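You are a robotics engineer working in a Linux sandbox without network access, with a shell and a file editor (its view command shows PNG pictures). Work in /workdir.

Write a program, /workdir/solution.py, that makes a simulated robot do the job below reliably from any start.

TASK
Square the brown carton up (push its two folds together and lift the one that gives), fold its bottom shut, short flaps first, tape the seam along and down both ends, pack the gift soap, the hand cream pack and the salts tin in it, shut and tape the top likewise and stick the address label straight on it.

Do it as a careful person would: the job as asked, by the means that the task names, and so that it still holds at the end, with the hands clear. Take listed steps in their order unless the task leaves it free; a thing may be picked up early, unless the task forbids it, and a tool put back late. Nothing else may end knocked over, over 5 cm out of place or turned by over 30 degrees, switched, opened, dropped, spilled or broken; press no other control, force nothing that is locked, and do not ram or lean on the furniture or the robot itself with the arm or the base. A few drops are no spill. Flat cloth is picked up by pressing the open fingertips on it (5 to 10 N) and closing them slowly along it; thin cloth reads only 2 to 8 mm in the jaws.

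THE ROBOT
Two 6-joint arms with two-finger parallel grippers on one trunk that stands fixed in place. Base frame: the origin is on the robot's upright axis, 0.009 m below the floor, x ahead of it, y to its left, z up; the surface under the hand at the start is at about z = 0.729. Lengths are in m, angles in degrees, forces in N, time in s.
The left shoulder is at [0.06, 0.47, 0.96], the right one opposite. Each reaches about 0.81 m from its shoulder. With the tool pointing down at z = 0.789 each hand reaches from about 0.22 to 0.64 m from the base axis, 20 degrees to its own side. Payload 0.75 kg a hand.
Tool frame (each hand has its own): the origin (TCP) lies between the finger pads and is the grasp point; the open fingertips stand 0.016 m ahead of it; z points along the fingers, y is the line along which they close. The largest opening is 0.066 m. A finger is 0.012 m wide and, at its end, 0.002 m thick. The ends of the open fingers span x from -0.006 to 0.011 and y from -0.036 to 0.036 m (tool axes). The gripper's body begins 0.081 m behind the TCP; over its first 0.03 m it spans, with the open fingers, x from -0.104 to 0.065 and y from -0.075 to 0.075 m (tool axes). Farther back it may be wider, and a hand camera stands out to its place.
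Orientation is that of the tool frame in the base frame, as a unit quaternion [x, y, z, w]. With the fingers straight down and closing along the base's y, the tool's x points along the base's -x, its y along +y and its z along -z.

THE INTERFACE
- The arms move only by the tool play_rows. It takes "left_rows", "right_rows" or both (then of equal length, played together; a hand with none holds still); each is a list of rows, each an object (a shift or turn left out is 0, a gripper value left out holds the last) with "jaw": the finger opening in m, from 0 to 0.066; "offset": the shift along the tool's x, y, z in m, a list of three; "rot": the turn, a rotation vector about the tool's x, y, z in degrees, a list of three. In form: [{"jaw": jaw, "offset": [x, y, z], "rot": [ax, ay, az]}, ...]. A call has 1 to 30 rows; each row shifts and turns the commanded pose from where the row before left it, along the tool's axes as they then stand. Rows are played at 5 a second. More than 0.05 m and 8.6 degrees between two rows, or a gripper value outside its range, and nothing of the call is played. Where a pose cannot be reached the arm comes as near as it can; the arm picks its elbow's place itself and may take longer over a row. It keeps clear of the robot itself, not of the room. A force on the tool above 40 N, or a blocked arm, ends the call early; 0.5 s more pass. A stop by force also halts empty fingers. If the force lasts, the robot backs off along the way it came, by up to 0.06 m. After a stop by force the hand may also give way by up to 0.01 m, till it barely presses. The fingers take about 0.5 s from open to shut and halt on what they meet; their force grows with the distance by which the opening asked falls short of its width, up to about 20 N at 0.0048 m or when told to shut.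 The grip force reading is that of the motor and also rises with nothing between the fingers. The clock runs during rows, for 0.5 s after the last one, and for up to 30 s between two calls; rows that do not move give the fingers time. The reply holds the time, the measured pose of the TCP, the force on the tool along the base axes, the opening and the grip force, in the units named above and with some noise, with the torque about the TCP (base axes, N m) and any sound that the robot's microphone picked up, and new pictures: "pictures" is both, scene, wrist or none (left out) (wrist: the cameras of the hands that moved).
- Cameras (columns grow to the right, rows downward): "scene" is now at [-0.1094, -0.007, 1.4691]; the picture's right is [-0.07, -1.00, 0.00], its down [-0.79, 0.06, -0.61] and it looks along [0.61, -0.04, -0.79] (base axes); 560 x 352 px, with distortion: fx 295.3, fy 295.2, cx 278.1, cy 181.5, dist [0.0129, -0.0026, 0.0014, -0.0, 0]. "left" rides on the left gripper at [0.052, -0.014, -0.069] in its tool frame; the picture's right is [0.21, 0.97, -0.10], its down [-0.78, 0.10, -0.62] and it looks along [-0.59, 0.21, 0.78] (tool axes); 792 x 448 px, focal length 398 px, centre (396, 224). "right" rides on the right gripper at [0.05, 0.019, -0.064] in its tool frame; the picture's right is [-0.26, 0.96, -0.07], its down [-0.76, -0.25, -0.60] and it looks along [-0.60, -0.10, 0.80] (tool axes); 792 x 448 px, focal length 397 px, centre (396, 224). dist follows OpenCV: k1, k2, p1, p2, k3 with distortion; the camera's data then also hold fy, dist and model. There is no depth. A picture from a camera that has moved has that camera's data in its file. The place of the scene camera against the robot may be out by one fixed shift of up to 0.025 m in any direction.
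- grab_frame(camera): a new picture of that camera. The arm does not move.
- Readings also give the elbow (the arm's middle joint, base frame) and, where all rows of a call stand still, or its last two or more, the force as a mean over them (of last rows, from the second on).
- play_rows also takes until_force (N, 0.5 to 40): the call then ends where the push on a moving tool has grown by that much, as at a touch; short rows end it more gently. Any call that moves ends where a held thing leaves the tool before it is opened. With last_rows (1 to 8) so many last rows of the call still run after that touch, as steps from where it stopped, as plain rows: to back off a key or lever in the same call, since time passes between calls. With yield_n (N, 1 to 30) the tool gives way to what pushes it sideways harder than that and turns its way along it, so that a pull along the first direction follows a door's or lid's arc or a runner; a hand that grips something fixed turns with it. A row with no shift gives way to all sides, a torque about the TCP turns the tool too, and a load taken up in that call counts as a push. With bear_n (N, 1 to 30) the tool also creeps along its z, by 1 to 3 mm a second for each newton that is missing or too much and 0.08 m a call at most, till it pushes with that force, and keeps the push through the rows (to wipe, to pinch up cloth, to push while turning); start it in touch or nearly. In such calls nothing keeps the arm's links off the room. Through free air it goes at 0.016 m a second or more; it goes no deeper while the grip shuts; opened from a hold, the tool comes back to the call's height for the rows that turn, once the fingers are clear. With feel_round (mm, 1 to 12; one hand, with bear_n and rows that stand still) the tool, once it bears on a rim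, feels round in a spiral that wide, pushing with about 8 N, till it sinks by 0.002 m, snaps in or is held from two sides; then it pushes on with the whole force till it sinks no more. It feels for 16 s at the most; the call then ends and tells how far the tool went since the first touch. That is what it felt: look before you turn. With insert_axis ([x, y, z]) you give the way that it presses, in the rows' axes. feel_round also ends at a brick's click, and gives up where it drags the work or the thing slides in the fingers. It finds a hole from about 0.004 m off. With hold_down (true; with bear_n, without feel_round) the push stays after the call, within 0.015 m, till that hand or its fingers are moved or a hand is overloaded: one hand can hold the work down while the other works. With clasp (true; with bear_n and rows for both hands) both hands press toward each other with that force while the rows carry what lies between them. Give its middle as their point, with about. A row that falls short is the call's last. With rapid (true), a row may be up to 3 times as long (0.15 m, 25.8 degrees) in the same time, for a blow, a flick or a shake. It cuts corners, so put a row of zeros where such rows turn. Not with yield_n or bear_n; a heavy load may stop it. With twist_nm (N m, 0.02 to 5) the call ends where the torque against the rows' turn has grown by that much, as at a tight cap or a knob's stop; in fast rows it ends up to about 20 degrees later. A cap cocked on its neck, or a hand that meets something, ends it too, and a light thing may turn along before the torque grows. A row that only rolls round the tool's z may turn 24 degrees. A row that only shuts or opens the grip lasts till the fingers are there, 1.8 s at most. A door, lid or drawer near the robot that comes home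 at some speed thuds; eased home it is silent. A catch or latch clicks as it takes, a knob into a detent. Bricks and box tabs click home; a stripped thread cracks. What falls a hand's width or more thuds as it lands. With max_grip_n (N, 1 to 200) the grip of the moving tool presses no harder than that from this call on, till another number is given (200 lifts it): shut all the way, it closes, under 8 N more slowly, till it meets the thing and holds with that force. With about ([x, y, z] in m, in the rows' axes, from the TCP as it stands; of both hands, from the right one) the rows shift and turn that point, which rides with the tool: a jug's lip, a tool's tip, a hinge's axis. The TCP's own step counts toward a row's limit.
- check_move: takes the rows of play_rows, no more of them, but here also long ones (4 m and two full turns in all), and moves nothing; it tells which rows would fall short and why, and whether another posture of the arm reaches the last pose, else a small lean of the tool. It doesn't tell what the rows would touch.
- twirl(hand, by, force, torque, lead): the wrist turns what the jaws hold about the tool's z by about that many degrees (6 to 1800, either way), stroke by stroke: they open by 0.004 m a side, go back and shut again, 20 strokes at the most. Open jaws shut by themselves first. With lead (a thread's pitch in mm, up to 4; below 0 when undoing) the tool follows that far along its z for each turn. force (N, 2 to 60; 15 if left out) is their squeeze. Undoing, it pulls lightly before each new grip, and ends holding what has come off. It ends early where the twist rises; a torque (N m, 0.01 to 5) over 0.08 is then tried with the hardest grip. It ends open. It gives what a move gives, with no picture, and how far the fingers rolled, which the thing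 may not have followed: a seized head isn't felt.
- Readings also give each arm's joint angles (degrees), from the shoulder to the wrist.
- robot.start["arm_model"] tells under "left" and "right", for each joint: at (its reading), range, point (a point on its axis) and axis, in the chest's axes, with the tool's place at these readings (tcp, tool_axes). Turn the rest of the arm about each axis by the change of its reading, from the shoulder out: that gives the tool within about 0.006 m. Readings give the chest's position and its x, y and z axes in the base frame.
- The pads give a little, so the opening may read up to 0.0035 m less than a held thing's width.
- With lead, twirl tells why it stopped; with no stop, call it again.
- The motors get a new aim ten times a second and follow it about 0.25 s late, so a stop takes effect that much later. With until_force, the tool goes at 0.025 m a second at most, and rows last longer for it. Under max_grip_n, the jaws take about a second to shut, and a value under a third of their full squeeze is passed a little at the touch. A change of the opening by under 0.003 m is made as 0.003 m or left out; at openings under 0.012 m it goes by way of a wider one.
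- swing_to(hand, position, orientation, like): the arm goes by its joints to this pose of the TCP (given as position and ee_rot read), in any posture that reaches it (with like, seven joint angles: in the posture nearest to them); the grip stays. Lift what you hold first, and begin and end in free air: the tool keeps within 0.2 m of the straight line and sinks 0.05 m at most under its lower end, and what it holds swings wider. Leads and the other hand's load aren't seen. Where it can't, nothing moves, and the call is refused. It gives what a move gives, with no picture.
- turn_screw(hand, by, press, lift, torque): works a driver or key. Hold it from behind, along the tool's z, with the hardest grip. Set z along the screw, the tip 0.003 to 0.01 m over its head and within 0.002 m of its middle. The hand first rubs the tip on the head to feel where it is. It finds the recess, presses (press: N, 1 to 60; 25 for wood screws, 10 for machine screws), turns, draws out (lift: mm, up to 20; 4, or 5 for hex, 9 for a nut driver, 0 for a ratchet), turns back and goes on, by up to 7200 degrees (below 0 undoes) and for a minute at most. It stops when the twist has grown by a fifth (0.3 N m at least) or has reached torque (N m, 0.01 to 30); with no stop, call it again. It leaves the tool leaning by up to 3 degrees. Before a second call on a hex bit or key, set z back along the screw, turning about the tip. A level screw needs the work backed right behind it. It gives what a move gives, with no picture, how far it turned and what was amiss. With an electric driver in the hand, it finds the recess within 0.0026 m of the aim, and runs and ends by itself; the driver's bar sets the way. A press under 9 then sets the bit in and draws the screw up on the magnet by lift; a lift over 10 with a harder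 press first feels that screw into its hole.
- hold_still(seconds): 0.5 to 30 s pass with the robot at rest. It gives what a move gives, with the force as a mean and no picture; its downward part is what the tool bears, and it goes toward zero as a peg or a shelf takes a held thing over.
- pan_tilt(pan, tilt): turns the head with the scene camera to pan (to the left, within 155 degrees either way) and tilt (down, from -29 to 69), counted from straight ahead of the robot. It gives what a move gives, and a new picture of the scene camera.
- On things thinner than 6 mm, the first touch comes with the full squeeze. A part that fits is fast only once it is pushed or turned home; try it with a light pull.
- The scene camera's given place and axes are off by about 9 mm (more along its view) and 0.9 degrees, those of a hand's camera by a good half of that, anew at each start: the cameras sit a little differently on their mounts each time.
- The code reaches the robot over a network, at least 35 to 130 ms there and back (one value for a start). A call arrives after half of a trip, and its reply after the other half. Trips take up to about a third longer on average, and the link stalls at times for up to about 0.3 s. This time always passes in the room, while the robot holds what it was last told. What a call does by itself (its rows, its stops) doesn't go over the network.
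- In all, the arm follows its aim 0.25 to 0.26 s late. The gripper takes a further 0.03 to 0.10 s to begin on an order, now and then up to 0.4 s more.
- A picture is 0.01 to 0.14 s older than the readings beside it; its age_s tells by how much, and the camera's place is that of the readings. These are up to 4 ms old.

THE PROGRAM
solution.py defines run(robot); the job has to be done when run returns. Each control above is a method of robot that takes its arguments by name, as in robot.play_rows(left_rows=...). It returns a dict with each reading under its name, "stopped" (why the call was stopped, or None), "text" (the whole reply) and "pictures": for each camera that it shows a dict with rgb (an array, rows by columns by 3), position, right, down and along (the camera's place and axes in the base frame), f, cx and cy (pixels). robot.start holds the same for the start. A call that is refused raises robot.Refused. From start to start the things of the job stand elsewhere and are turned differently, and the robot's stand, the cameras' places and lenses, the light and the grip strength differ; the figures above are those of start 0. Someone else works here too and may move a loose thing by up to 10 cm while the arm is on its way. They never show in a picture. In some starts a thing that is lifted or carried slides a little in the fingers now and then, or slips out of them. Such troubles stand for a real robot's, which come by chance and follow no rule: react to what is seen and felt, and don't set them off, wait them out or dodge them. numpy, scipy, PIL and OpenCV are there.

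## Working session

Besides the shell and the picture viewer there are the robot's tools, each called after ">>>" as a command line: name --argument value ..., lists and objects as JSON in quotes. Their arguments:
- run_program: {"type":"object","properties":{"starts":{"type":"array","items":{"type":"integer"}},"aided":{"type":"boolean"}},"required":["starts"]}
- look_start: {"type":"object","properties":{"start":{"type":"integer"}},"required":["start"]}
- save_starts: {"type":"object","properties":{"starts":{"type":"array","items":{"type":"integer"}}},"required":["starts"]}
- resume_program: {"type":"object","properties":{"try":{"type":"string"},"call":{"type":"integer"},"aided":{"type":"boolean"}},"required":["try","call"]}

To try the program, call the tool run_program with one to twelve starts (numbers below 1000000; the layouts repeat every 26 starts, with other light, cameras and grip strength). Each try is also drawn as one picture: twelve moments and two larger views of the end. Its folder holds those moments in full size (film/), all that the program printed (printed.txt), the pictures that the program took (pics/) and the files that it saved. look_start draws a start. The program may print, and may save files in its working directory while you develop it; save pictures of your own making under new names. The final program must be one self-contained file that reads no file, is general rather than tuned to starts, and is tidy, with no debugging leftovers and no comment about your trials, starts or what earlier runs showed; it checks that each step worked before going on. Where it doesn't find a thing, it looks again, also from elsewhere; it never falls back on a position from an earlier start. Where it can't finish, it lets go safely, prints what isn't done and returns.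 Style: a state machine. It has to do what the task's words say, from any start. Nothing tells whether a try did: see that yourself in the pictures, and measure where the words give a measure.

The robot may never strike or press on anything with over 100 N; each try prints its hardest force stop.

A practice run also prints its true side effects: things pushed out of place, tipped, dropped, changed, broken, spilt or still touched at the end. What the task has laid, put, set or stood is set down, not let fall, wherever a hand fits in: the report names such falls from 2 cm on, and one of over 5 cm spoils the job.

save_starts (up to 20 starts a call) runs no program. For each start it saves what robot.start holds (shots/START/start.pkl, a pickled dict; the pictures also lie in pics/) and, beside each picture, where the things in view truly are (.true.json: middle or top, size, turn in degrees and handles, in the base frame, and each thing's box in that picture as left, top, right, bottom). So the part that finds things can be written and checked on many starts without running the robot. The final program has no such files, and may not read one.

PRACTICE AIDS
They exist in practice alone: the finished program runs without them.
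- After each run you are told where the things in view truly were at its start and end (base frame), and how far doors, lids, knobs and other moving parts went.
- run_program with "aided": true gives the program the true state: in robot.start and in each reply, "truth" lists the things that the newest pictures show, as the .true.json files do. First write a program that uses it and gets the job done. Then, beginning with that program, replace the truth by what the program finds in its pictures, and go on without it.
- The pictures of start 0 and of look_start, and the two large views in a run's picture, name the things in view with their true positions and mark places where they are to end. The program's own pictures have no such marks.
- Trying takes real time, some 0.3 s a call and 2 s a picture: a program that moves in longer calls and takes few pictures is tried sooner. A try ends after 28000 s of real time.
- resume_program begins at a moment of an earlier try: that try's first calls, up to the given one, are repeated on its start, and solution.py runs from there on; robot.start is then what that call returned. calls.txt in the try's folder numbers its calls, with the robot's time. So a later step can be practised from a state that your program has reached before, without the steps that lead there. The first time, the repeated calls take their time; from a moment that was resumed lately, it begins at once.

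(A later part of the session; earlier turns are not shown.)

```bash
cd /workdir && cat src/10_geometry.py src/60_job.py
```

```text
"""Makes up a gift parcel: squares, closes and tapes a carton, packs it, shuts it and labels it."""
import collections
import functools
import itertools
import math

import cv2
import numpy as np
from scipy import ndimage, optimize, sparse, spatial
from scipy.sparse.csgraph import connected_components
from scipy.spatial.transform import Rotation

# ---------------------------------------------------------------- geometry

EX, EY, EZ = np.eye(3)


class Trouble(Exception):
    """A step cannot go on as it is."""


def vec(*values):
    return np.array(values, float)


def unit(v):
    return np.asarray(v, float) / np.linalg.norm(v)


def sin(degrees):
    return math.sin(math.radians(degrees))


def cos(degrees):
    return math.cos(math.radians(degrees))


def wrap(degrees, period=360.0):
    return (degrees + period / 2) % period - period / 2


def heading(v):
    return math.degrees(math.atan2(v[1], v[0]))


def level(degrees):
    return vec(cos(degrees), sin(degrees), 0)


def lean(toward, degrees):
    """Straight down, tipped toward a level direction."""
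    return toward * sin(degrees) - EZ * cos(degrees)


def spin(vector):
    """Rotation matrix of a rotation vector in degrees."""
    return cv2.Rodrigues(np.radians(np.asarray(vector, float)))[0]


def turn(axis, degrees):
    return spin(unit(axis) * degrees)


def rotvec(R):
    return np.degrees(Rotation.from_matrix(R).as_rotvec())


def pose(p=(0, 0, 0), R=np.eye(3)):
    T = np.eye(4)
    T[:3, :3], T[:3, 3] = R, p
    return T


def inverse(T):
    return pose(-T[:3, :3].T @ T[:3, 3], T[:3, :3].T)


def apply(T, points):
    return np.asarray(points, float) @ T[:3, :3].T + T[:3, 3]


def shifted(T, by):
    return pose(T[:3, 3] + by, T[:3, :3])


def between(A, B, share, point=(0, 0, 0)):
    """A pose on the way from A to B, on which a point that rides with them goes straight."""
    R = A[:3, :3] @ spin(rotvec(A[:3, :3].T @ B[:3, :3]) * share)
    return placed((1 - share) * apply(A, point) + share * apply(B, point), R, point)


def placed(p, R, point):
    """The pose with axes R that has its own point at p."""
    return pose(p - R @ np.asarray(point, float), R)


def tool_axes(fingers, closing):
    """Tool orientation from the way the fingers point and the line they close along."""
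    z = unit(fingers)
    y = unit(closing - z * np.dot(closing, z))
    return np.column_stack([np.cross(y, z), y, z])


def box(xs, ys, zs):
    return np.array(list(itertools.product(xs, ys, zs)), float)


# ---------------------------------------------------------------- the job

BEST_REACHED = vec(0.39, -0.02, 0)
PIVOT_POSTURE = vec(50, 0, 140, 0, -30, 0)
GOODS_GRIP = 8.0
SHORT_FLAP_YAW, TAPING_YAW = -60.0, -22.0
WALL_GRASP = pose((0, -SHORT / 2 - CARD / 2, 0.047), tool_axes(-EZ, EY))
GUN_GRASP = pose((-0.036, -0.018, -0.006), tool_axes(lean(EX, 40), -EY))
LABEL_PINCH, LABEL_WAY, LABEL_PLACE = vec(-0.047, -0.02, 0), level(78), vec(0.01, -0.033, 0)
LEVEL_POSTURE = vec(0, 20, 130, -30, -75, 90)
GUN_WEIGHT, GUN_BESIDE, TAPE_END = 3.5, (0, -0.2, 0.06), 0.046
OUTER, INNER = 1, -1
FOLDING_PATH = ((-0.002, 0.058, 2), (0.014, 0.056, 5), (0.028, 0.05, 5.5), (0.04, 0.038, 5), (0.046, 0.02, 4), (0.054, 0.002, 4))
# For each of the goods: where the hand lets it go in the carton, which way the fingers slant and how much.
BERTHS = {"salts tin": (-0.068, -0.036, -128, 35), "gift soap": (0.05, -0.03, -58, 30), "hand cream pack": (-0.013, -0.026, -61, 26)}


def rest_pose(hand):
    return pose((0.3, 0.55 * SIDE[hand], 1.05), tool_axes(-EZ, EY))


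def fingertip(hand, which):
    """The tip of an open hand's finger that is farther from (OUTER) or nearer to (INNER) the other hand."""
    return TIP + which * SIDE[hand] * OPEN / 2 * EY


def facing(hand, inward, slant):
    return tool_axes(lean(inward, slant), -SIDE[hand] * inward)


def at_flap(hand, hinge, inward, up, along=0.0, slant=28.0):
    """The inner fingertip at a place in the frame of a flap's hinge, with the hand leaning away from the carton."""
    T = hinge @ placed(vec(inward, along, up), facing(hand, EX, slant), fingertip(hand, INNER))
    return within_reach(hand, T, fingertip(hand, INNER))


def on_top(top, x, y, z, way, slant):
    """Both fingertips over a place on the carton's top, the fingers slanting the given way."""
    return top @ placed(vec(x, y, z), tool_axes(lean(level(way), slant), level(way + 90)), TIP + 0.006 * EX)


class Job:
    """The state machine: each state is a method that does one step, checks it and names the next state."""

    def __init__(self, robot):
        self.arms = Arms(robot)
        self.eyes = Eyes(self.arms)
        self.table = 0.725
        self.carton = None
        self.packed = []
        self.visits = collections.Counter()
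        self.state = "calibrate"

    # ------------------------------------------------------------ moves that several states use

    def watching(self, hand, target, origin=0.25, distance=0.35, height=0.38):
        """A pose beside and above a point, from which the hand's camera sees it beyond the gap between the fingers."""
        toward = unit((target - vec(origin, 0.47 * SIDE[hand], 0)) * (1, 1, 0))
        camera = self.eyes.on_tool[hand][:3, 3]
        p = vec(*(target - distance * toward)[:2], self.table + height)
        axes = tool_axes(target - p, np.cross(EZ, toward)) @ tool_axes(TIP - 0.028 * EX - camera, EY).T
        options = (placed(p, turn(target - p, roll) @ axes, camera) for roll in sorted(range(-90, 91, 15), key=abs))
        return next((T for T in options if postures(hand, T, 25)), rest_pose(hand))

    def stand_back(self, *hands):
        hands = hands or SIDE
        self.arms.glide({hand: self.watching(hand, self.carton.middle) for hand in hands}, pace=6.0, jaws=dict.fromkeys(hands, OPEN))

    def work_place(self, best=BEST_REACHED, elbow_room=0.233):
        """Where the standing carton, and the hands beside it, have room between the tray and the tape board."""
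        outline = np.mgrid[-1:1:9j, -1:1:9j, 0:0:1j].reshape(3, -1).T * (LONG / 2, SHORT / 2, 0)
        outline = np.vstack([outline @ turn(EZ, -yaw) for yaw in (SHORT_FLAP_YAW, TAPING_YAW)])
        across = level(TAPING_YAW + 90)

        def merit(p):
            room = min(self.board.gap(p + outline) - 0.005, self.tray.gap(p + outline) - 0.005, self.tray.gap(p + 0.17 * across) - 0.01,
                       np.linalg.norm((p - 0.185 * across - apply(self.gun, ROLL))[:2]) - ROLL_RADIUS - 0.02,
                       *[good.gap(p + elbow_room * across) - 0.025 for name, good in self.goods.items() if name not in self.packed])
            return min(room, 0.02) - 0.2 * np.linalg.norm(p - best)

        return max((best + vec(x, y, 0) for x in np.linspace(-0.02, 0.02, 5) for y in np.linspace(-0.03, 0.08, 23)), key=merit)

    def calibrate(self):
        for hand in SIDE:
            self.arms.swing(hand, rest_pose(hand))
        self.arms.call("pan_tilt", pan=0, tilt=50)
        scene, views = self.eyes.look("scene"), []
        for hand in SIDE:
            for q in SURVEY_POSTURES:
                self.arms.swing(hand, forward(hand, q), like=q)
                self.arms.wait(0.5)
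                views.append(self.eyes.look(hand))
            self.arms.swing(hand, rest_pose(hand))
        self.eyes.calibrate(views, scene, self.table)
        self.survey(views, scene)
        return "make_room"

    # ------------------------------------------------------------ squaring the carton up

    def make_room(self):
        """Slides the flat carton till it lies straight and near, and a finger fits beside each fold."""
        arms = self.arms
        self.stand_back()
        carton = self.see_carton("left", "right")
        yaw = heading(carton.place[:, 0])
        straight = turn(EZ, np.clip(yaw, 88, 91) - yaw)
        along, half = straight @ carton.place[:3, 0], straight @ (carton.corners()[0] - carton.middle)
        edge = np.outer(np.linspace(-1, 1, 11), (TALL / 2 + FLAP) * np.cross(along, EZ))

        def merit(middle):
            left, right = middle + half, middle - half
            room = min(self.tray.gap(left) - 0.02, self.tray.gap(left + edge), self.board.gap(right) - 0.008, self.board.gap(right + edge) + 0.005,
                       np.linalg.norm((right - 0.015 * along - apply(self.gun, ROLL))[:2]) - ROLL_RADIUS - 0.03,
                       *[good.gap(left + 0.02 * along) - 0.028 for good in self.goods.values()])
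            return min(room, 0.009) - 0.08 * np.linalg.norm(middle - carton.middle) - 0.4 * max(0.0, abs(middle[0] - 0.43) - 0.01)

        goal = max((carton.middle + vec(x, y, 0) for x in np.linspace(-0.1, 0.1, 21) for y in np.linspace(-0.06, 0.06, 25)), key=merit)
        DEV.log("shift", fmt(goal - carton.middle, 0, 1e3), "%.0f" % yaw)  #D
        if merit(goal) < merit(carton.middle) + 0.004 and 85 < yaw < 96 or self.visits["make_room"] > 3:
            return "square_up"
        tips = {hand: vec(*carton.middle[:2], self.table + 0.011) + SIDE[hand] * 0.115 * level(yaw) for hand in SIDE}
        down = {hand: placed(tips[hand], facing(hand, -SIDE[hand] * level(yaw), 8), TIP) for hand in SIDE}
        slid = {hand: placed(goal, straight, carton.middle) @ down[hand] for hand in SIDE}
        arms.glide({hand: within_reach(hand, shifted(down[hand], 0.08 * EZ)) for hand in SIDE}, jaws=dict.fromkeys(SIDE, 0.0))
        arms.move({hand: within_reach(hand, down[hand], reach=0.59) for hand in SIDE}, speed=0.06)
        arms.press(dict.fromkeys(SIDE, -4 * EZ))
        arms.move(slid, speed=0.02, turning=8, point=TIP, push={hand: 1.5 * unit((slid[hand] - down[hand])[:3, 3] + 1e-6) - 4 * EZ for hand in SIDE})
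        DEV.st("slid"); DEV.state("")  #D
        arms.press(dict.fromkeys(SIDE, -3 * EZ))
        arms.move({hand: within_reach(hand, shifted(slid[hand], 0.08 * EZ)) for hand in SIDE}, push=dict.fromkeys(SIDE, NO_PUSH))
        carton.place = placed(goal, straight, carton.middle) @ carton.place
        return "make_room"

    def square_up(self):
        """Pushes the two folds together, lifts the right one and bends the creases past square so that they stay."""
        arms = self.arms
        self.stand_back()
        carton = self.see_carton("left", "right")
        left_fold = vec(*carton.corners()[0, :2], self.table)
        along = level(heading(carton.place[:, 0]))
        travel = np.clip(left_fold[1] - LONG / 2 + 0.2, 0.07, 0.14)

        def left(angle, out=0.0, up=0.0025):
            roll, slant = np.interp(angle, (8, 17), (0, 90)), np.interp(angle, (40, 90), (0, 43))
            axes = turn(np.cross(EZ, along), slant) @ turn(EZ, roll) @ facing("left", -along, np.interp(angle, (17, 40), (16, 2)))
            p = left_fold + (out - travel * min(1.0, 1 - cos(angle))) * along + (up + 0.035 * sin(slant) ** 2) * EZ
            return placed(p, axes, fingertip("left", OUTER) + 0.013 * EX)

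        def right(angle, out=0.0, up=0.004):
            slant = np.interp(angle, (60, 95, 100), (14, 0, -8))
            back = LONG + SHORT * cos(angle) + travel * min(1.0, 1 - cos(angle)) + out
            p = left_fold - back * along + (SHORT * sin(angle) + up + OPEN * max(0.0, sin(-slant))) * EZ
            return within_reach("right", placed(p, facing("right", along, slant), fingertip("right", OUTER)), fingertip("right", OUTER), 0.59)

        def bend(angle, force, **options):
            arms.move({"left": left(angle), "right": right(angle)}, push={"left": -force * along, "right": force * along},
                      point=fingertip("left", OUTER), **options)
            DEV.st("a%d" % angle); DEV.lines[-1] += " span %.0f" % (1e3 * np.linalg.norm(apply(arms["left"].pose, fingertip("left", OUTER)) - apply(arms["right"].pose, fingertip("right", OUTER))))  #D

        arms.glide({"left": left(2, 0.006, 0.08), "right": right(2, 0.006, 0.09)})
        arms.move({"left": left(2, 0.006), "right": right(2, 0.006)}, speed=0.05)
        arms.settle("left", "right", tolerance=0.001)
        arms.move({"left": left(2), "right": right(2)}, speed=0.01)
        bend(2, 8, least=8)
        bend(8, 16, least=10)
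        for angle, force in ((17, 15), (26, 13), (36, 10), (46, 7.5), (60, 5), (75, 3), (95, 2), (100, 1.5)):
            bend(angle, force, speed=0.04)
        arms.press({"left": NO_PUSH, "right": along - 6 * EZ})
        arms.move({"left": [left(100, 0.02, 0.06), left(70, 0.16, 0.2)]})
        DEV.st("alone")  #D
        arms.move({"right": [right(angle) for angle in (108, 117, 126, 135)]}, speed=0.04)
        DEV.st("over"); DEV.state("", ["right"])  #D
        arms.wait(12)
        arms.move({"right": [right(120, 0, 0.01), right(105, 0, 0.025), right(95, 0, 0.1)]}, speed=0.05, push={"right": NO_PUSH})
        carton.angle = 92.0
        carton.place = shifted(carton.place, left_fold - travel * along + CARD * EZ - carton.corners()[0])
        DEV.st("free")  #D
        return "stand_up"

    def stand_up(self):
        arms = self.arms
        self.stand_back()
        carton = self.see_carton("left", "right")
        roof = pose(carton.corners()[1:3].mean(0), carton.place[:3, :3])

        def at(tilt, back):
            return roof @ pose((0, CARD / 2, -0.047 - back), turn(EX, tilt) @ tool_axes(EZ, -EY))

        arms.glide({"right": shifted(at(30, 0.11), 0.08 * EZ)}, jaws={"right": 0.05})
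        arms.move({"right": [at(30, 0.11), at(27, 0.06), at(19, 0.025), at(8, -0.002)]}, speed=0.06)
        arms.play({"right": [at(0, 0)] * 5}, jaws={"right": 0.0})
        DEV.st("pinch"); DEV.state("", ["right"])  #D
        lying = at(0, 0) @ inverse(WALL_GRASP)
        standing = pose(self.work_place() + (self.table + FLAP + TALL / 2 + 0.001) * EZ, turn(EZ, SHORT_FLAP_YAW))
        way = [shifted(between(lying, standing, t), (0.05 - 0.03 * t + 0.05 * sin(180 * t)) * EZ) for t in np.linspace(0, 1, 9)]
        arms.move({"right": [within_reach("right", K @ WALL_GRASP, reach=0.59) for K in way]}, speed=0.08, turning=30, push={"right": EZ})
        arms.move({"right": standing @ WALL_GRASP}, speed=0.03, push={"right": NO_PUSH})
        self.carton = Carton(standing, 180 - carton.angle)
        DEV.log("spot", fmt(standing[:2, 3], 0, 1e3))  #D
        self.leave_wall()
        DEV.st("stands")  #D
        return "fold_short_flaps"

    def leave_wall(self):
        self.arms.grip("right", 0.04, rows=2)
        self.arms.move({"right": within_reach("right", shifted(self.arms["right"].aim, 0.13 * EZ))}, speed=0.08, jaws={"right": OPEN})

    def set_carton(self, yaw):
        """Looks at the open carton, and moves it by its right wall if it stands awry."""
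        arms = self.arms
        for _ in range(3):
            self.stand_back()
            carton = self.see_carton("left", "right")
            goal = pose(self.work_place() + carton.middle[2] * EZ, turn(EZ, yaw))
            if np.linalg.norm(goal[:3, 3] - carton.middle) < 0.02 and abs(wrap(heading(carton.place[:, 0]) - yaw)) < 6:
                return carton
            grasp = shifted(carton.place @ WALL_GRASP, SHORT / 2 * cos(carton.angle) * carton.place[:3, 0])
< truncated lines 325-400 >
... = lambda point: apply(tool @ self.gun_in_hand, point) - tool[:3, 3]
        return np.r_[GUN_WEIGHT * EZ + force, np.cross(lever((0.01, 0, 0)), GUN_WEIGHT * EZ) + np.cross(lever(ROLLER), force)]

    def gun_at(self, roller, tilt):
        """The tool pose that has the gun's roller at a place in the frame of the carton's top, nose down and tilted ahead."""
        nose = lean(EX, tilt)
        return self.carton.top() @ placed(vec(*roller), np.column_stack([nose, np.cross(-EY, nose), -EY]), ROLLER) @ inverse(self.gun_in_hand)

    def slide_gun(self, goal):
        """Shifts the gun on its board, with the hand upright."""
        arms = self.arms
        start, end = (place @ pose((-0.055, -0.018, 0), tool_axes(-EZ, EY)) for place in (self.gun, goal))
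        arms.glide({"right": shifted(start, 0.14 * EZ)}, jaws={"right": 0.055})
        arms.move({"right": start}, speed=0.07)
        arms.grip("right", 0.0, rows=3)
        arms.move({"right": [shifted(start, 0.004 * EZ), shifted(end, 0.004 * EZ), end]}, speed=0.02)
        arms.grip("right", 0.055, rows=2)
        arms.move({"right": shifted(end, 0.14 * EZ)}, speed=0.08)
        self.gun = goal

    def roll(self, x, z, tilt, force=NO_PUSH, tolerance=1.0, speed=0.03):
        """Takes the roller to a place on the seam's line. Wrist and grip give, so the aim is corrected along the surface."""
        arms, top, goal, force = self.arms, self.carton.top(), vec(x, 0, z), vec(*force)
        for _ in range(5):
            T = self.gun_at(goal - self.roller_miss, tilt)
            arms.move({"right": T}, speed=speed, least=3, point=apply(self.gun_in_hand, ROLLER),
                      push={"right": self.gun_load(T, top[:3, :3] @ force)})
            error = (apply(inverse(top) @ arms["right"].pose @ self.see_held_gun(), ROLLER) - goal) * (np.abs(force) < 2.5)
            DEV.gun("%.0f,%.0f,%d f%s miss %s" % (x * 1e3, z * 1e3, tilt, fmt(force[::2]), fmt(self.roller_miss, 0, 1e3)))  #D
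            self.roller_miss = np.clip(self.roller_miss + 0.7 * error, -0.03, 0.03)
            if np.linalg.norm(error) < tolerance:
                break

    def take_gun(self):
        arms = self.arms
        self.stand_back("right")
        self.see_carton("left", "right")
        if trunk_gap(self.gun @ GUN_GRASP) < 0.008:
            self.slide_gun(shifted(self.gun, (0.025 - trunk_gap(self.gun @ GUN_GRASP)) * EX))
        grasp = self.gun @ GUN_GRASP
        arms.glide({"right": shifted(grasp, 0.15 * EZ)})
        self.see_gun()
        grasp = self.gun @ GUN_GRASP
        arms.move({"right": [grasp @ pose((0.033, 0, -0.058)), grasp]}, speed=0.07, jaws={"right": 0.052})
        DEV.state("", ["right"])  #D
        arms.grip("right", 0.0, rows=3)
        DEV.snap("right"); DEV.gun("shut")  #D
        self.gun_in_hand = inverse(GUN_GRASP)
        arms.move({"right": shifted(grasp, 0.03 * EZ)}, speed=0.03, push={"right": self.gun_load(grasp)})
        arms.move({"right": shifted(grasp, 0.15 * EZ)}, speed=0.08)
        DEV.snap("right"); DEV.gun("up")  #D
        return "tape"

    def tape(self):
        """Rolls the tape up the far wall, along the seam and down the near wall, and cuts it."""
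        arms, top, at, roll = self.arms, self.carton.top(), self.gun_at, self.roll
        wall = LONG / 2 + CARD + ROLLER_RADIUS
        self.roller_miss = np.zeros(3)
        arms.glide({"right": at(GUN_BESIDE, 15)}, push={"right": self.gun_load(at(GUN_BESIDE, 15))})
        self.gun_in_hand = self.see_held_gun()
        arms.move({"right": [at(p, 8) for p in ((0.07, -0.12, 0.045), (wall + 0.02, -0.02, 0.04), (wall + 0.018, 0, -0.02))]}, speed=0.08)
        roll(wall + 0.01, -0.03, 8)
        roll(wall + 0.006, -0.038, 8, tolerance=0.004)
        roll(wall, -0.038, 8, (-4, 0, 0), speed=0.007)
        roll(wall, -0.04, 8, (-6, 0, 0))
        roll(wall, -TAPE_END, 8, (-6, 0, 0), tolerance=0.004)
        for z in (-0.03, -0.018, -0.008):
            roll(wall, z, 8, (-6, 0, 2))
        roll(wall + 0.004, 0.02, 8)
        roll(0.102, 0.02, 8, tolerance=0.005)
        for x in (0.102, 0.075, 0.035, -0.005):
            roll(x, ROLLER_RADIUS, 7, (-0.5, 0, -7))
        arms.move({"left": shifted(arms["left"].aim, 0.02 * EZ)}, speed=0.04, push={"left": NO_PUSH})
        arms.move({"left": [on_top(top, -0.075, 0.05, 0.02, -65, 45), on_top(top, -0.03, 0.06, 0.02, -90, 50)]})
        arms.move({"left": on_top(top, -0.03, 0.06, 0, -90, 50)}, speed=0.04)
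        arms.press({"left": -14 * EZ})
        DEV.st("aside"); DEV.snap("left", "aside")  #D
        for x, tilt in ((-0.035, 32), (-0.06, 57), (-0.085, 57), (-0.102, 57)):
            roll(x, ROLLER_RADIUS, tilt, (-0.5, 0, -7))
        roll(-wall - 0.01, 0.014, 57)
        roll(-wall - 0.005, -0.01, 57, tolerance=0.004)
        for z, force in ((-0.008, 4), (-0.012, 7), (-0.026, 7), (-0.038, 7)):
            roll(-wall, z, 57, (force, 0, 0))
        roll(-wall, -TAPE_END, 57, (7, 0, 0), tolerance=0.004)
        roll(-wall, -TAPE_END + 0.004, 45, (6, 0, 0))
        roll(-wall - 0.02, -TAPE_END + 0.004, 38)
        arms.move({"right": [at((-wall - 0.02, 0, -0.02), 40), at((-wall - 0.015, -0.14, 0.04), 40)]}, speed=0.06)
        DEV.st("taped")  #D
        return "return_gun"

    def return_gun(self):
        arms = self.arms
        arms.move({"left": shifted(arms["left"].aim, vec(0, 0.05, 0.06))}, speed=0.08, push={"left": NO_PUSH}, jaws={"left": OPEN})
        down = self.gun @ inverse(self.gun_in_hand)
        arms.move({"right": self.gun_at(GUN_BESIDE, 15)})
        arms.glide({"right": shifted(down, 0.15 * EZ)}, push={"right": self.gun_load(down)})
        self.gun_in_hand = self.see_held_gun()
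        down = self.gun @ inverse(self.gun_in_hand)
        arms.move({"right": shifted(down, 0.05 * EZ)}, speed=0.08)
        arms.move({"right": down}, speed=0.03)
        arms.press({"right": NO_PUSH})
        arms.grip("right", 0.05, rows=2)
        arms.move({"right": [down @ pose((0.033, 0, -0.058)), shifted(down, 0.15 * EZ)]}, speed=0.08)
        return "check_tape"

    def check_tape(self):
        self.stand_back()
        carton = self.see_carton("left", "right")
        self.arms.glide({"left": self.watching("left", carton.middle, 0.05, 0.3, 0.3), "right": self.watching("right", carton.middle, 0.7, 0.3, 0.26)})
        DEV.snap("left", "ends"); DEV.snap("right", "ends")  #D
        return "take_label" if self.packed else "turn_over"

    # ------------------------------------------------------------ packing

    def turn_over(self):
        """Clasps the long walls and rolls the carton onto its bottom: the left hand turns it, the right one is the pivot."""
        arms = self.arms
        self.stand_back()
        carton = self.see_carton("left", "right")
        across = carton.place[:3, 1]
        start = carton.middle - 0.015 * EZ
        end = self.work_place(vec(0.38, 0.005, 0), 0.18) + (self.table + TALL / 2 + CARD + 0.015) * EZ
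        high = vec(*end[:2], self.table + 0.185)

        def clasp(middle, gap, dip, roll):
            poses = {}
            for hand, slant, spun in (("left", dip, roll), ("right", 28, 180)):
                out = SIDE[hand] * across
                axes = turn(np.cross(out, EZ), slant) @ turn(across, spun) @ tool_axes(-out, np.cross(EZ, out))
                poses[hand] = placed(middle + (SHORT / 2 + CARD + gap + 0.007 * sin(slant)) * out, axes, TIP)
            return poses

        arms.glide(clasp(start + 0.1 * EZ, 0.04, 20, 0), like={"right": PIVOT_POSTURE})
        arms.move(clasp(start, 0.012, 11, 0), speed=0.08, jaws={"left": OPEN, "right": 0.0})
        arms.settle("left", "right")
        arms.move(clasp(start, -0.001, 11, 0), speed=0.02)
        arms.press({hand: -SIDE[hand] * 11 * across for hand in SIDE}, rows=6)
        DEV.st("clasp"); DEV.state("")  #D
        arms.move(clasp(start + 0.02 * EZ, -0.001, 6, 0), speed=0.04)
        arms.move(clasp(high, -0.001, 0, 0), speed=0.05)
        DEV.st("lift"); DEV.state("")  #D
        for roll in (-90, -180):
            arms.move(clasp(high, -0.001, 0, roll), turning=30)
            DEV.st("roll")  #D
        arms.move(clasp(end + 0.02 * EZ, -0.001, 9, -180), speed=0.05)
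        DEV.st("low"); DEV.state("")  #D
        arms.move(clasp(end - 0.004 * EZ, -0.001, 9, -180), speed=0.03)
        arms.press(dict.fromkeys(SIDE, NO_PUSH), rows=6)
        DEV.st("down"); DEV.state("")  #D
        arms.move(clasp(end + 0.02 * EZ, 0.025, 12, -180), speed=0.05)
        arms.move(clasp(end + 0.16 * EZ, 0.07, 30, -180), jaws={"right": OPEN})
        self.carton = Carton(pose(end - 0.015 * EZ, carton.place[:3, :3]), 180 - carton.angle)
        DEV.st("turned")  #D
        return "pack"

    def pack(self):
        """Puts the next of the goods in. The hand slants so that its body passes between the flaps."""
        arms = self.arms
        name = next(name for name in BERTHS if name not in self.packed)
        x, y, way, slant = BERTHS[name]
        self.stand_back()
        carton = self.see_carton("left", "right")
        good = self.see_good(name)
        grasp = self.grasp_of(name, slant)
        arms.glide({"left": within_reach("left", shifted(grasp, 0.09 * EZ))})
        DEV.snap("left", "high")  #D
        arms.move({"left": shifted(grasp, 0.03 * EZ)}, speed=0.08)
        arms.settle("left")
        DEV.snap("left", "hover")  #D
        arms.move({"left": grasp}, speed=0.03)
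        arms.grip("left", 0.0, rows=3, max_grip_n=GOODS_GRIP)
        DEV.good(name, "shut")  #D
        arms.move({"left": [shifted(grasp, 0.03 * EZ), within_reach("left", shifted(grasp, 0.09 * EZ))]}, speed=0.08, push={"left": EZ})
        DEV.good(name, "up")  #D
        axes = carton.place[:3, :3] @ tool_axes(lean(level(way), slant), level(way + 90))
        floor = pose((*carton.middle[:2], self.table + 2 * CARD + good.size[2] - 0.002), carton.place[:3, :3])
        at = lambda share, up: pose(apply(floor, (share * x, y, up)), axes)
        arms.glide({"left": shifted(at(0, 0.22), 0.25 * EY)})
        arms.glide({"left": within_reach("left", at(0.6, 0.2))})
        arms.move({"left": [at(0.7, 0.14), at(0.85, 0.09), at(0.95, 0.045)]}, speed=0.06)
        arms.settle("left", tolerance=0.002)
        DEV.good(name, "in"); DEV.st("")  #D
        arms.move({"left": at(1, 0.002)}, speed=0.03, push={"left": NO_PUSH})
        DEV.good(name, "down"); DEV.st(""); DEV.state("", ["left"])  #D
        arms.grip("left", min(OPEN, arms["left"].opening + 0.012), rows=2)
        arms.move({"left": [at(1, 0.03), at(0.85, 0.09), within_reach("left", at(0.6, 0.19))]}, speed=0.07)
        arms.grip("left", OPEN, max_grip_n=200)
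        DEV.good(name, "left"); DEV.st("")  #D
        self.packed.append(name)
        return "pack" if len(self.packed) < len(BERTHS) else "fold_short_flaps"

    def grasp_of(self, name, slant):
        """The grasp near the top of one of the goods that is best to reach and keeps the fingers off the others."""
        good, options = self.goods[name], []
        others = [other for other_name, other in self.goods.items() if other is not good and other_name not in self.packed]
        tin = name == "salts tin"
        for side, skew, less in itertools.product(range(0, 360, 30 if tin else 180), (0, -10, 10), (0, 14)):
            way = heading(good.place[:, 0]) + side
            p = good.middle + (good.size[2] / 2 - 0.004) * EZ + (-0.006 if tin else 0.008) * level(way)
            T = pose(p, tool_axes(lean(level(way + skew), slant - less), level(way + skew + 90)))
            room = min([other.gap(apply(T, [TIP + 0.04 * EY, TIP - 0.04 * EY])) for other in others] + [0.015, trunk_gap(T) - 0.01])
            for low, high in zip(postures("left", T, 4), postures("left", shifted(T, 0.09 * EZ), 4)):
                options.append((min(joint_margin(low) + 25, abs(low[4]), abs(high[4]), 25) + 2000 * room - 0.02 * abs(low[5]) - abs(skew) - 0.7 * less, T))
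        if not options:
            raise Trouble(f"the {name} is out of reach")
        return max(options, key=lambda option: option[0])[1]

    # ------------------------------------------------------------ the label

    def take_label(self):
        """Pinches the corner that overhangs the feeder and peels the label off."""
        arms = self.arms
        label = self.see_label()
        at = lambda back, shift=0: label @ placed(LABEL_PINCH + shift - back * LABEL_WAY, tool_axes(lean(LABEL_WAY, 72), EZ), TIP)
        arms.glide({"right": at(0.05, 0.08 * EZ)}, like={"right": LEVEL_POSTURE}, jaws={"right": 0.03})
        DEV.snap("right", "high")  #D
        arms.move({"right": at(0.04, 0.004 * EZ)}, speed=0.06)
        arms.settle("right")
        DEV.snap("right", "hover")  #D
        arms.move({"right": at(0)}, speed=0.03)
        arms.grip("right", 0.0, rows=3)
        arms.move({"right": [at(0, shift) for shift in ((-0.01, 0, 0.01), (-0.02, 0, 0.04), (-0.02, 0, 0.12))]}, speed=0.04)
        DEV.label("up")  #D
        return "lay_label"

    def lay_label(self):
        """Lays the label along the right flap, far end first; the left hand holds it while the right one lets go."""
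        arms = self.arms
        self.stand_back("left")
        top = self.see_carton("left").top()
        wiping = lambda *place: on_top(top, *(LABEL_PLACE + place), -70, 45)

        def at(up, pitch, back=0.0):
            return top @ placed(LABEL_PLACE + LABEL_PINCH + up * EZ - back * LABEL_WAY, turn(EY, pitch) @ tool_axes(LABEL_WAY, EZ), TIP)

        arms.glide({"right": at(0.13, 12, 0.04)}, like={"right": LEVEL_POSTURE})
        arms.move({"right": [at(0.09, 12), at(0.06, 10)]}, speed=0.06)
        arms.settle("right")
        DEV.label("hover")  #D
        arms.move({"right": [at(0.035, 10, -0.003), at(0.012, 20)]}, speed=0.02)
        DEV.label("low")  #D
        arms.glide({"left": wiping(0.045, 0, 0.08)}, jaws={"left": 0.0})
        arms.move({"left": wiping(0.045, 0, 0)}, speed=0.04)
        arms.press({"left": -6 * EZ})
        arms.move({"left": wiping(-0.005, 0, 0)}, speed=0.02)
        arms.play({"right": [at(0.019, 20)] * 3}, jaws={"right": 0.016})
        arms.move({"right": shifted(at(0.014, 20), -0.04 * EY)}, speed=0.015)
        arms.move({"right": [shifted(at(0.014, 20), away) for away in ((0.02, -0.08, 0.05), (0.06, -0.14, 0.13))]}, speed=0.08)
        arms.move({"left": wiping(-0.056, 0, 0)}, speed=0.02)
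        DEV.label("done")  #D
        for x, y in itertools.product(np.linspace(-0.05, 0.05, 6), (0.024, -0.024)):
            arms.press({"left": NO_PUSH}, rows=2)
            arms.move({"left": [shifted(arms["left"].aim, 0.008 * EZ), wiping(x, y, 0.008), wiping(x, y, 0.001)]}, speed=0.07, least=2)
            arms.press({"left": -6 * EZ}, rows=3)
        arms.move({"left": shifted(arms["left"].aim, 0.08 * EZ)}, speed=0.06, push={"left": NO_PUSH})
        arms.grip("left", OPEN)
        self.stand_back()
        DEV.label("end")  #D
        return None
```

```bash
cd /workdir && sed -n 215,296p src/60_job.py; cat src/20_arms.py
```

```text
            if np.linalg.norm(goal[:3, 3] - carton.middle) < 0.02 and abs(wrap(heading(carton.place[:, 0]) - yaw)) < 6:
                return carton
            grasp = shifted(carton.place @ WALL_GRASP, SHORT / 2 * cos(carton.angle) * carton.place[:3, 0])
            arms.glide({"right": within_reach("right", shifted(grasp, 0.13 * EZ))})
            arms.move({"right": grasp}, speed=0.07)
            arms.grip("right", 0.0, rows=2)
            end = goal @ inverse(carton.place) @ grasp
            arms.move({"right": [shifted(grasp, 0.004 * EZ), shifted(end, 0.004 * EZ), end]}, speed=0.05, turning=20)
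            carton.place = goal
            self.leave_wall()
            DEV.st("set")  #D
        raise Trouble("the carton does not stay where it is put")

    # ------------------------------------------------------------ folding an end shut

    def fold(self, hand, hinge, along):
        """Pushes a flap over while the other hand backs the carton up."""
        other, inward = OTHER[hand], hinge[:3, 0]
        for r, up, force in FOLDING_PATH:
            ahead, down = force * unit((up, r))
            self.arms.move({hand: at_flap(hand, hinge, r, up, along), other: self.arms[other].aim}, speed=0.03,
                           push={hand: ahead * inward - down * EZ, other: self.arms[other].push[2] * EZ - ahead * inward})
        DEV.st("folded"); DEV.state("")  #D

    def fold_short_flaps(self):
        """Folds both short flaps in, and on past level for a while, so that they spring back to about level."""
        arms = self.arms
        carton = self.set_carton(SHORT_FLAP_YAW)
        near, far = carton.hinge(NEAR), carton.hinge(FAR)
        left, right = lambda *place: at_flap("left", near, *place), lambda *place: at_flap("right", far, *place)
        arms.glide({"left": left(-0.025, 0.1), "right": right(-0.025, 0.1)})
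        arms.move({"left": left(-0.015, 0.058), "right": [right(-0.02, 0.05), right(-0.014, -0.012), right(-0.006, -0.012)]}, speed=0.06)
        self.fold("left", near, 0.0)
        arms.move({"right": [right(-0.02, -0.005), right(-0.015, 0.058)]}, speed=0.08)
        self.fold("right", far, 0.0)
        deep = (0.05, -0.02), (0.045, -0.035), (0.04, -0.046), (0.033, -0.055)
        arms.move({"left": [left(*place) for place in deep[:2 if self.packed else 4]],
                   "right": [right(*place) for place in deep[:3 if self.packed else 4]]}, speed=0.04)
        DEV.st("over")  #D
        arms.wait(14)
        out = (0.05, -0.02), (0.04, 0.05), (0.02, 0.14)
        arms.move({"left": [left(*place) for place in out], "right": [right(*place) for place in out]}, speed=0.08, push=dict.fromkeys(SIDE, NO_PUSH))
        DEV.st("shorts")  #D
        return "fold_long_flaps"

    def fold_long_flaps(self):
        """For the first flap the right hand straddles the second: it backs the wall and keeps the near short flap down."""
        arms = self.arms
        carton = self.set_carton(TAPING_YAW)
        left, right = carton.hinge(LEFT), carton.hinge(RIGHT)
        straddle = lambda out, up: within_reach("right", right @ placed(vec(-CARD - out, 0.048, up), facing("right", EX, 3), TIP - 0.02 * EY))
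        arms.glide({"left": at_flap("left", left, -0.025, 0.1, -0.035), "right": straddle(0.015, 0.1)}, jaws={"right": 0.04})
        arms.move({"left": at_flap("left", left, -0.015, 0.058, -0.035), "right": [straddle(0.015, 0.04), straddle(0.01, -0.01), straddle(0, -0.01)]}, speed=0.06)
        DEV.st("ready")  #D
        self.fold("left", left, -0.035)
        arms.move({"right": [straddle(0.012, 0.0), straddle(0.015, 0.1)]}, speed=0.08)
        arms.move({"right": [at_flap("right", right, -0.025, 0.1), at_flap("right", right, -0.015, 0.058)]}, speed=0.08, jaws={"right": OPEN})
        self.fold("right", right, 0.0)
        return "hold_shut"

    def hold_shut(self):
        """The left hand takes both long flaps over, so that the right one is free for the tape gun."""
        arms, top = self.arms, self.carton.top()
        astride = lambda y, z: on_top(top, -0.077, y, z, -52, 37)
        arms.move({"left": [at_flap("left", self.carton.hinge(LEFT), *place, -0.035) for place in ((0.04, 0.04), (0.01, 0.08))]}, speed=0.08, push={"left": NO_PUSH})
        arms.move({"left": astride(0.035, 0.07)}, jaws={"left": 0.055})
        DEV.st("left off")  #D
        arms.move({"left": [astride(*place) for place in ((0.02, 0.04), (0.008, 0.02), (0, 0))]}, speed=0.04)
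        arms.press({"left": -10 * EZ})
        DEV.st("left on"); DEV.state("")  #D
        arms.move({"right": [at_flap("right", self.carton.hinge(RIGHT), *place) for place in ((0.04, 0.04), (-0.03, 0.1))]}, speed=0.08, push={"right": NO_PUSH})
        DEV.st("right off")  #D
        return "take_gun"

    # ------------------------------------------------------------ taping

    def gun_load(self, tool, force=NO_PUSH):
        """The push that carries the gun and presses its roller on with a force."""
        lever = lambda point: apply(tool @ self.gun_in_hand, point) - tool[:3, 3]
        return np.r_[GUN_WEIGHT * EZ + force, np.cross(lever((0.01, 0, 0)), GUN_WEIGHT * EZ) + np.cross(lever(ROLLER), force)]

    def gun_at(self, roller, tilt):
# ---------------------------------------------------------------- the arms

SIDE = {"left": 1.0, "right": -1.0}
OTHER = {"left": "right", "right": "left"}
UPPER_ARM, UPPER_BEND, FOREARM, HAND = math.hypot(0.3, 0.06), math.atan2(0.06, 0.3), 0.3, 0.2
JOINT_RANGE = np.array([[-175, 175], [-104, 70], [2, 178], [-175, 175], [-105, 126], [-175, 175]], float)
JOINT_DRAG = vec(0.12, 0.55, 0.35, 0.15, 0.26, 0.22)  # degrees by which friction holds a joint back
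JOINT_GIVE = vec(0.75, 0.2, 0.25, 1.5, 0.7, 5.0)  # degrees that a joint gives for each N m
USUAL_POSTURE = vec(0, 0, 90, 0, 120, 0)
TIP = vec(0, 0, 0.016)
OPEN = 0.066
NO_PUSH = np.zeros(3)
FINGER = np.vstack([box((-0.007, 0.012), (0, 0.003), [0.017]), box((-0.03, 0.036), [0], [-0.068]), box((-0.014, 0.034), [0.04], [-0.068])])
GRIPPER = [box((-0.022, 0.022), (-0.076, 0.076), (-0.068, -0.098)), box((-0.11, 0.02), (-0.024, 0.024), (-0.096, -0.13)),
           box((0.02, 0.072), (-0.04, 0.04), (-0.06, -0.11))]
LINK_END = np.vstack([box(*[(-0.025, 0.025)] * 3), 0.043 * np.eye(3), -0.043 * np.eye(3)])


def shoulder(hand):
    return vec(0.06, 0.47 * SIDE[hand], 0.9602)


def linkage(hand, q):
    """Tool pose, joint axes and a point on each axis, for six joint angles."""
    s = -SIDE[hand]
    waist = turn(EZ, s * q[0])
    fore = waist @ turn(EY, q[1] + q[2])
    rolled = fore @ turn(EZ, s * q[3])
    R = rolled @ turn(EY, q[4]) @ turn(EZ, s * q[5])
    elbow = shoulder(hand) + waist @ turn(EY, q[1]) @ vec(0.06, 0, 0.3)
    wrist = elbow + FOREARM * fore[:, 2]
    axes = np.array([s * EZ, waist[:, 1], waist[:, 1], s * fore[:, 2], rolled[:, 1], s * R[:, 2]])
    return pose(wrist + HAND * R[:, 2], R), axes, np.array([shoulder(hand)] * 2 + [elbow] + [wrist] * 3)


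def forward(hand, q):
    return linkage(hand, q)[0]


def postures(hand, T, margin=0.0):
    """The sets of joint angles (elbow up) that reach a tool pose."""
    s = -SIDE[hand]
    w = T[:3, 3] - HAND * T[:3, 2] - shoulder(hand)
    d = np.linalg.norm(w)
    if not 0.1 < d < UPPER_ARM + FOREARM - 0.003:
        return []
    slant = math.atan2(math.hypot(w[0], w[1]), w[2])
    upper = slant - math.acos((UPPER_ARM ** 2 + d * d - FOREARM ** 2) / (2 * UPPER_ARM * d))
    fore = slant + math.acos((FOREARM ** 2 + d * d - UPPER_ARM ** 2) / (2 * FOREARM * d))
    arm = [s * heading(w), math.degrees(upper - UPPER_BEND), math.degrees(fore - upper + UPPER_BEND)]
    M = (turn(EZ, heading(w)) @ turn(EY, math.degrees(fore))).T @ T[:3, :3]
    bend = math.degrees(math.acos(np.clip(M[2, 2], -1, 1)))
    a, b = heading(M[:, 2]), heading((-M[2, 0], M[2, 1]))
    both = vec(*arm, s * a, bend, s * b), vec(*arm, s * wrap(a + 180), -bend, s * wrap(b + 180))
    return [q for q in both if joint_margin(q) > margin]


def joint_margin(q):
    return min((q - JOINT_RANGE[:, 0]).min(), (JOINT_RANGE[:, 1] - q).min())


def trunk_gap(T):
    """How far the gripper's body is from the plate that the arms stand on."""
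    return (apply(T, np.vstack(GRIPPER))[:, ::2] - (0.18, 0.835)).max(1).min()


def within_reach(hand, T, point=TIP, reach=0.58):
    """The pose, leant about a point of the tool toward the shoulder as far as the arm needs it."""
    p = apply(T, point)
    for _ in range(90):
        wrist = T[:3, 3] - HAND * T[:3, 2]
        if np.linalg.norm(wrist - shoulder(hand)) < reach:
            break
        T = placed(p, turn(np.cross(wrist - p, shoulder(hand) - p), 1) @ T[:3, :3], point)
    return T


def joint_sag(hand, q, push):
    """How far each joint gives under the arm's weight and the tool's push (force and torque)."""
    T, axes, points = linkage(hand, q)
    masses = (0.7, points[2], 2), (1.5, points[3], 3), (1.0, points[3] + 0.1 * T[:3, 2], 6), (-1.0, points[3], 3)
    weight = sum(m * np.cross(axes, p - points)[:, 2] * (np.arange(6) < n) for m, p, n in masses)
    torque = np.cross(axes, T[:3, 3] - points) @ push[:3] + axes @ push[3:]
    return -weight * vec(0, 1.36, 0.9, 5, 2.5, 0) - JOINT_GIVE * torque


class Arm:
    """What is known of one arm: its readings, its aim and the command that leads it there."""

    def __init__(self, hand, reading):
        self.hand = hand
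        self.zero = np.zeros(6)  # true joint angles less the readings
        self.base = np.eye(4)  # how the whole arm leans about its shoulder
        self.drag, self.push, self.trim = np.zeros((3, 6))
        self.read(reading)
        self.jaw = self.opening
        self.restart()

    def read(self, reply):
        field = lambda name: reply[f"{self.hand}_{name}"]
        self.read_joints = np.delete(np.array(field("joint angles"), float), 2)
        self.read_pose = pose(field("position"), Rotation.from_quat(field("ee_rot")).as_matrix())
        self.opening = field("opening")

    def restart(self):
        """Takes the place where the arm stands for its aim."""
        self.aim, self.aim_joints, self.command = self.pose, self.joints, self.read_pose
        self.drag, self.push = np.zeros((2, 6))

    @property
    def joints(self):
        return self.read_joints + self.zero

    @property
    def pose(self):
        return self.misreading(self.read_joints) @ self.read_pose

    def reach(self, q):
        return self.base @ forward(self.hand, q)

    def posture(self, T, like):
        options = postures(self.hand, inverse(self.base) @ T)
        if not options:
            raise Trouble(f"the {self.hand} arm cannot reach {np.round(T[:3, 3], 3)}")
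        return min(options, key=lambda q: np.abs(q - like).sum())

    def misreading(self, read_joints):
        """Takes the tool, and all that rides on it, from where it is read to where it is."""
        return self.reach(read_joints + self.zero) @ inverse(forward(self.hand, read_joints))

    def parts(self):
        """The fingers, the gripper's body and the links, each as the corners of a convex body."""
        T = self.pose
        parts = [(FINGER + self.opening / 2 * EY) * (1, side, 1) for side in (-1, 1)] + GRIPPER
        joints = [apply(T, -0.1 * EZ), *apply(self.base, linkage(self.hand, self.joints)[2][[3, 2, 1]])]
        return [apply(T, part) for part in parts] + [np.vstack([a + LINK_END, b + LINK_END]) for a, b in zip(joints, joints[1:])]

    def lead(self, q):
        """The joint angles to command so that the joints come to rest at q."""
        self.drag = np.clip(self.drag + 4 * (q - self.aim_joints), -JOINT_DRAG, JOINT_DRAG)
        self.aim, self.aim_joints = self.reach(q), q
        return q - self.zero + self.drag + self.trim - joint_sag(self.hand, q, self.push)

    def plan(self, path):
        """The joint angles from the present aim on through the poses."""
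        plan = [self.aim_joints]
        for T in path:
            plan.append(self.posture(T, plan[-1]))
        return np.array(plan)

    def haste(self, plan):
        """Each step of a plan as a share of the longest that is played in one row."""
        tools = Rotation.from_matrix([forward(self.hand, q)[:3, :3] for q in plan])
        return np.maximum(np.abs(np.diff(plan, axis=0)).max(1) / 14, np.degrees((tools[:-1].inv() * tools[1:]).magnitude()) / 7.1)

    def row(self, q, push):
        self.push = push
        before, self.command = self.command, forward(self.hand, self.lead(q))
        step = inverse(before) @ self.command
        return {"offset": step[:3, 3].tolist(), "rot": rotvec(step[:3, :3]).tolist()}


class Arms(dict):
    """Both arms, moved to absolute tool poses. Arguments for the hands are dicts by hand."""

    def __init__(self, robot):
        super().__init__({hand: Arm(hand, robot.start) for hand in SIDE})
        self.robot = robot
        self.heard = ""

    def call(self, control, **arguments):
        try:
            reply = getattr(self.robot, control)(**arguments)
        except self.robot.Refused as refusal:
            raise Trouble(str(refusal)) from refusal
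        for hand, arm in self.items():
            if hand + "_position" in reply:
                arm.read(reply)
        self.heard += str(reply.get("heard") or "")
        return reply

    def wait(self, seconds):
        self.call("hold_still", seconds=seconds)

    def swing(self, hand, T, like=USUAL_POSTURE):
        """A move through free air, after which the command is known afresh."""
        arm = self[hand]
        arm.trim = np.zeros(6)
        q = arm.lead(arm.posture(T, like))
        arm.command = forward(hand, q)
        self.call("swing_to", hand=hand, position=arm.command[:3, 3].tolist(), like=np.insert(q, 2, 0).tolist(),
                  orientation=Rotation.from_matrix(arm.command[:3, :3]).as_quat().tolist())

    def play(self, paths, jaws=None, push=None, **options):
        """Plays one pose a row, or slower where a joint would race, while each tool's push goes to its new value."""
        count = max(map(len, paths.values()))
        plans = {hand: self[hand].plan(list(path) + [path[-1]] * (count - len(path))) for hand, path in paths.items()}
        parts = 1 + np.max([self[hand].haste(plan) for hand, plan in plans.items()], axis=0).astype(int)
        moments = np.concatenate([k + np.arange(1, n + 1) / n for k, n in enumerate(parts)])
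        steps = {}
        for hand, plan in plans.items():
            start, goal = self[hand].push, np.r_[(push or {}).get(hand, self[hand].push), NO_PUSH][:6]
            steps[hand] = [(vec(*[np.interp(t, range(count + 1), q) for q in plan.T]), start + (goal - start) * t / count) for t in moments]
        for first in range(0, len(moments), 30):
            rows = {hand + "_rows": [self[hand].row(*step) for step in steps[hand][first:first + 30]] for hand in paths}
            for hand, width in (jaws or {}).items():
                if width != self[hand].jaw:
                    rows[hand + "_rows"][0]["jaw"] = self[hand].jaw = float(width)
            reply = self.call("play_rows", **rows, **options)
            stop = reply["stopped"] or next((key for key in reply if "out of reach" in key), None)
            if stop:
                for hand in paths:
                    self[hand].restart()
                raise Trouble(stop)

    def move(self, goals, speed=0.12, turning=35.0, point=(0, 0, 0), least=1, **options):
        """Goes straight to a pose, or through a list of poses in step with the other hand."""
        goals = {hand: [g] if isinstance(g, np.ndarray) else list(g) for hand, g in goals.items()}
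        at = {hand: self[hand].aim for hand in goals}
        paths = {hand: [] for hand in goals}
        for k in range(max(map(len, goals.values()))):
            to = {hand: g[min(k, len(g) - 1)] for hand, g in goals.items()}
            steps = [inverse(at[hand]) @ to[hand] for hand in goals]
            seconds = max(max(np.linalg.norm(s[:3, 3]) / speed, np.linalg.norm(rotvec(s[:3, :3])) / turning) for s in steps)
            count = max(least, math.ceil(5 * seconds - 1e-6))
            for hand in goals:
                paths[hand] += [between(at[hand], to[hand], (i + 1) / count, point) for i in range(count)]
            at = to
        self.play(paths, **options)

    def glide(self, goals, like=None, pace=5.0, **options):
        """Goes to a pose by the joints, in the posture nearest to like. Rows cannot lead through a straight wrist."""
        ends = {hand: self[hand].posture(T, (like or {}).get(hand, USUAL_POSTURE)) for hand, T in goals.items()}
        for hand, end in ends.items():
            self[hand].trim = np.zeros(6)
            if np.abs(np.linspace(self[hand].aim_joints[4], end[4])).min() < 12:
                self.swing(hand, goals[hand], end)
        count = max(math.ceil(np.linalg.norm(q - self[hand].aim_joints) / pace) for hand, q in ends.items()) + 1
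        self.play({hand: [self[hand].reach(q) for q in np.linspace(self[hand].aim_joints, end, count + 1)[1:]]
                   for hand, end in ends.items()}, **options)

    def press(self, push, rows=4):
        """Changes the push of the tools where they are."""
        self.play({hand: [self[hand].aim] * rows for hand in push}, push=push)

    def grip(self, hand, width, rows=1, **options):
        self[hand].jaw = width
        self.call("play_rows", **{hand + "_rows": [{"jaw": float(width)}] * rows}, **options)
        return self[hand].opening

    def settle(self, *hands, tolerance=0.0015):
        """In free air: trims the commands till the tools are at their aims."""
        for _ in range(3):
            off = [self[hand] for hand in hands if np.linalg.norm((self[hand].pose - self[hand].aim)[:3, 3]) > tolerance]
            if not off:
                break
            for arm in off:
                error = arm.aim_joints - arm.joints
                turned = (error * arm.drag < 0) & (np.abs(error) > 0.1)
                arm.trim = arm.trim + np.where(error * arm.drag > 0, error, 0)
                arm.drag = np.where(turned, 0.8 * np.sign(error) * JOINT_DRAG, arm.drag)
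            self.play({arm.hand: [arm.aim] * 2 for arm in off})
        DEV.state("settle", hands)  #D
```

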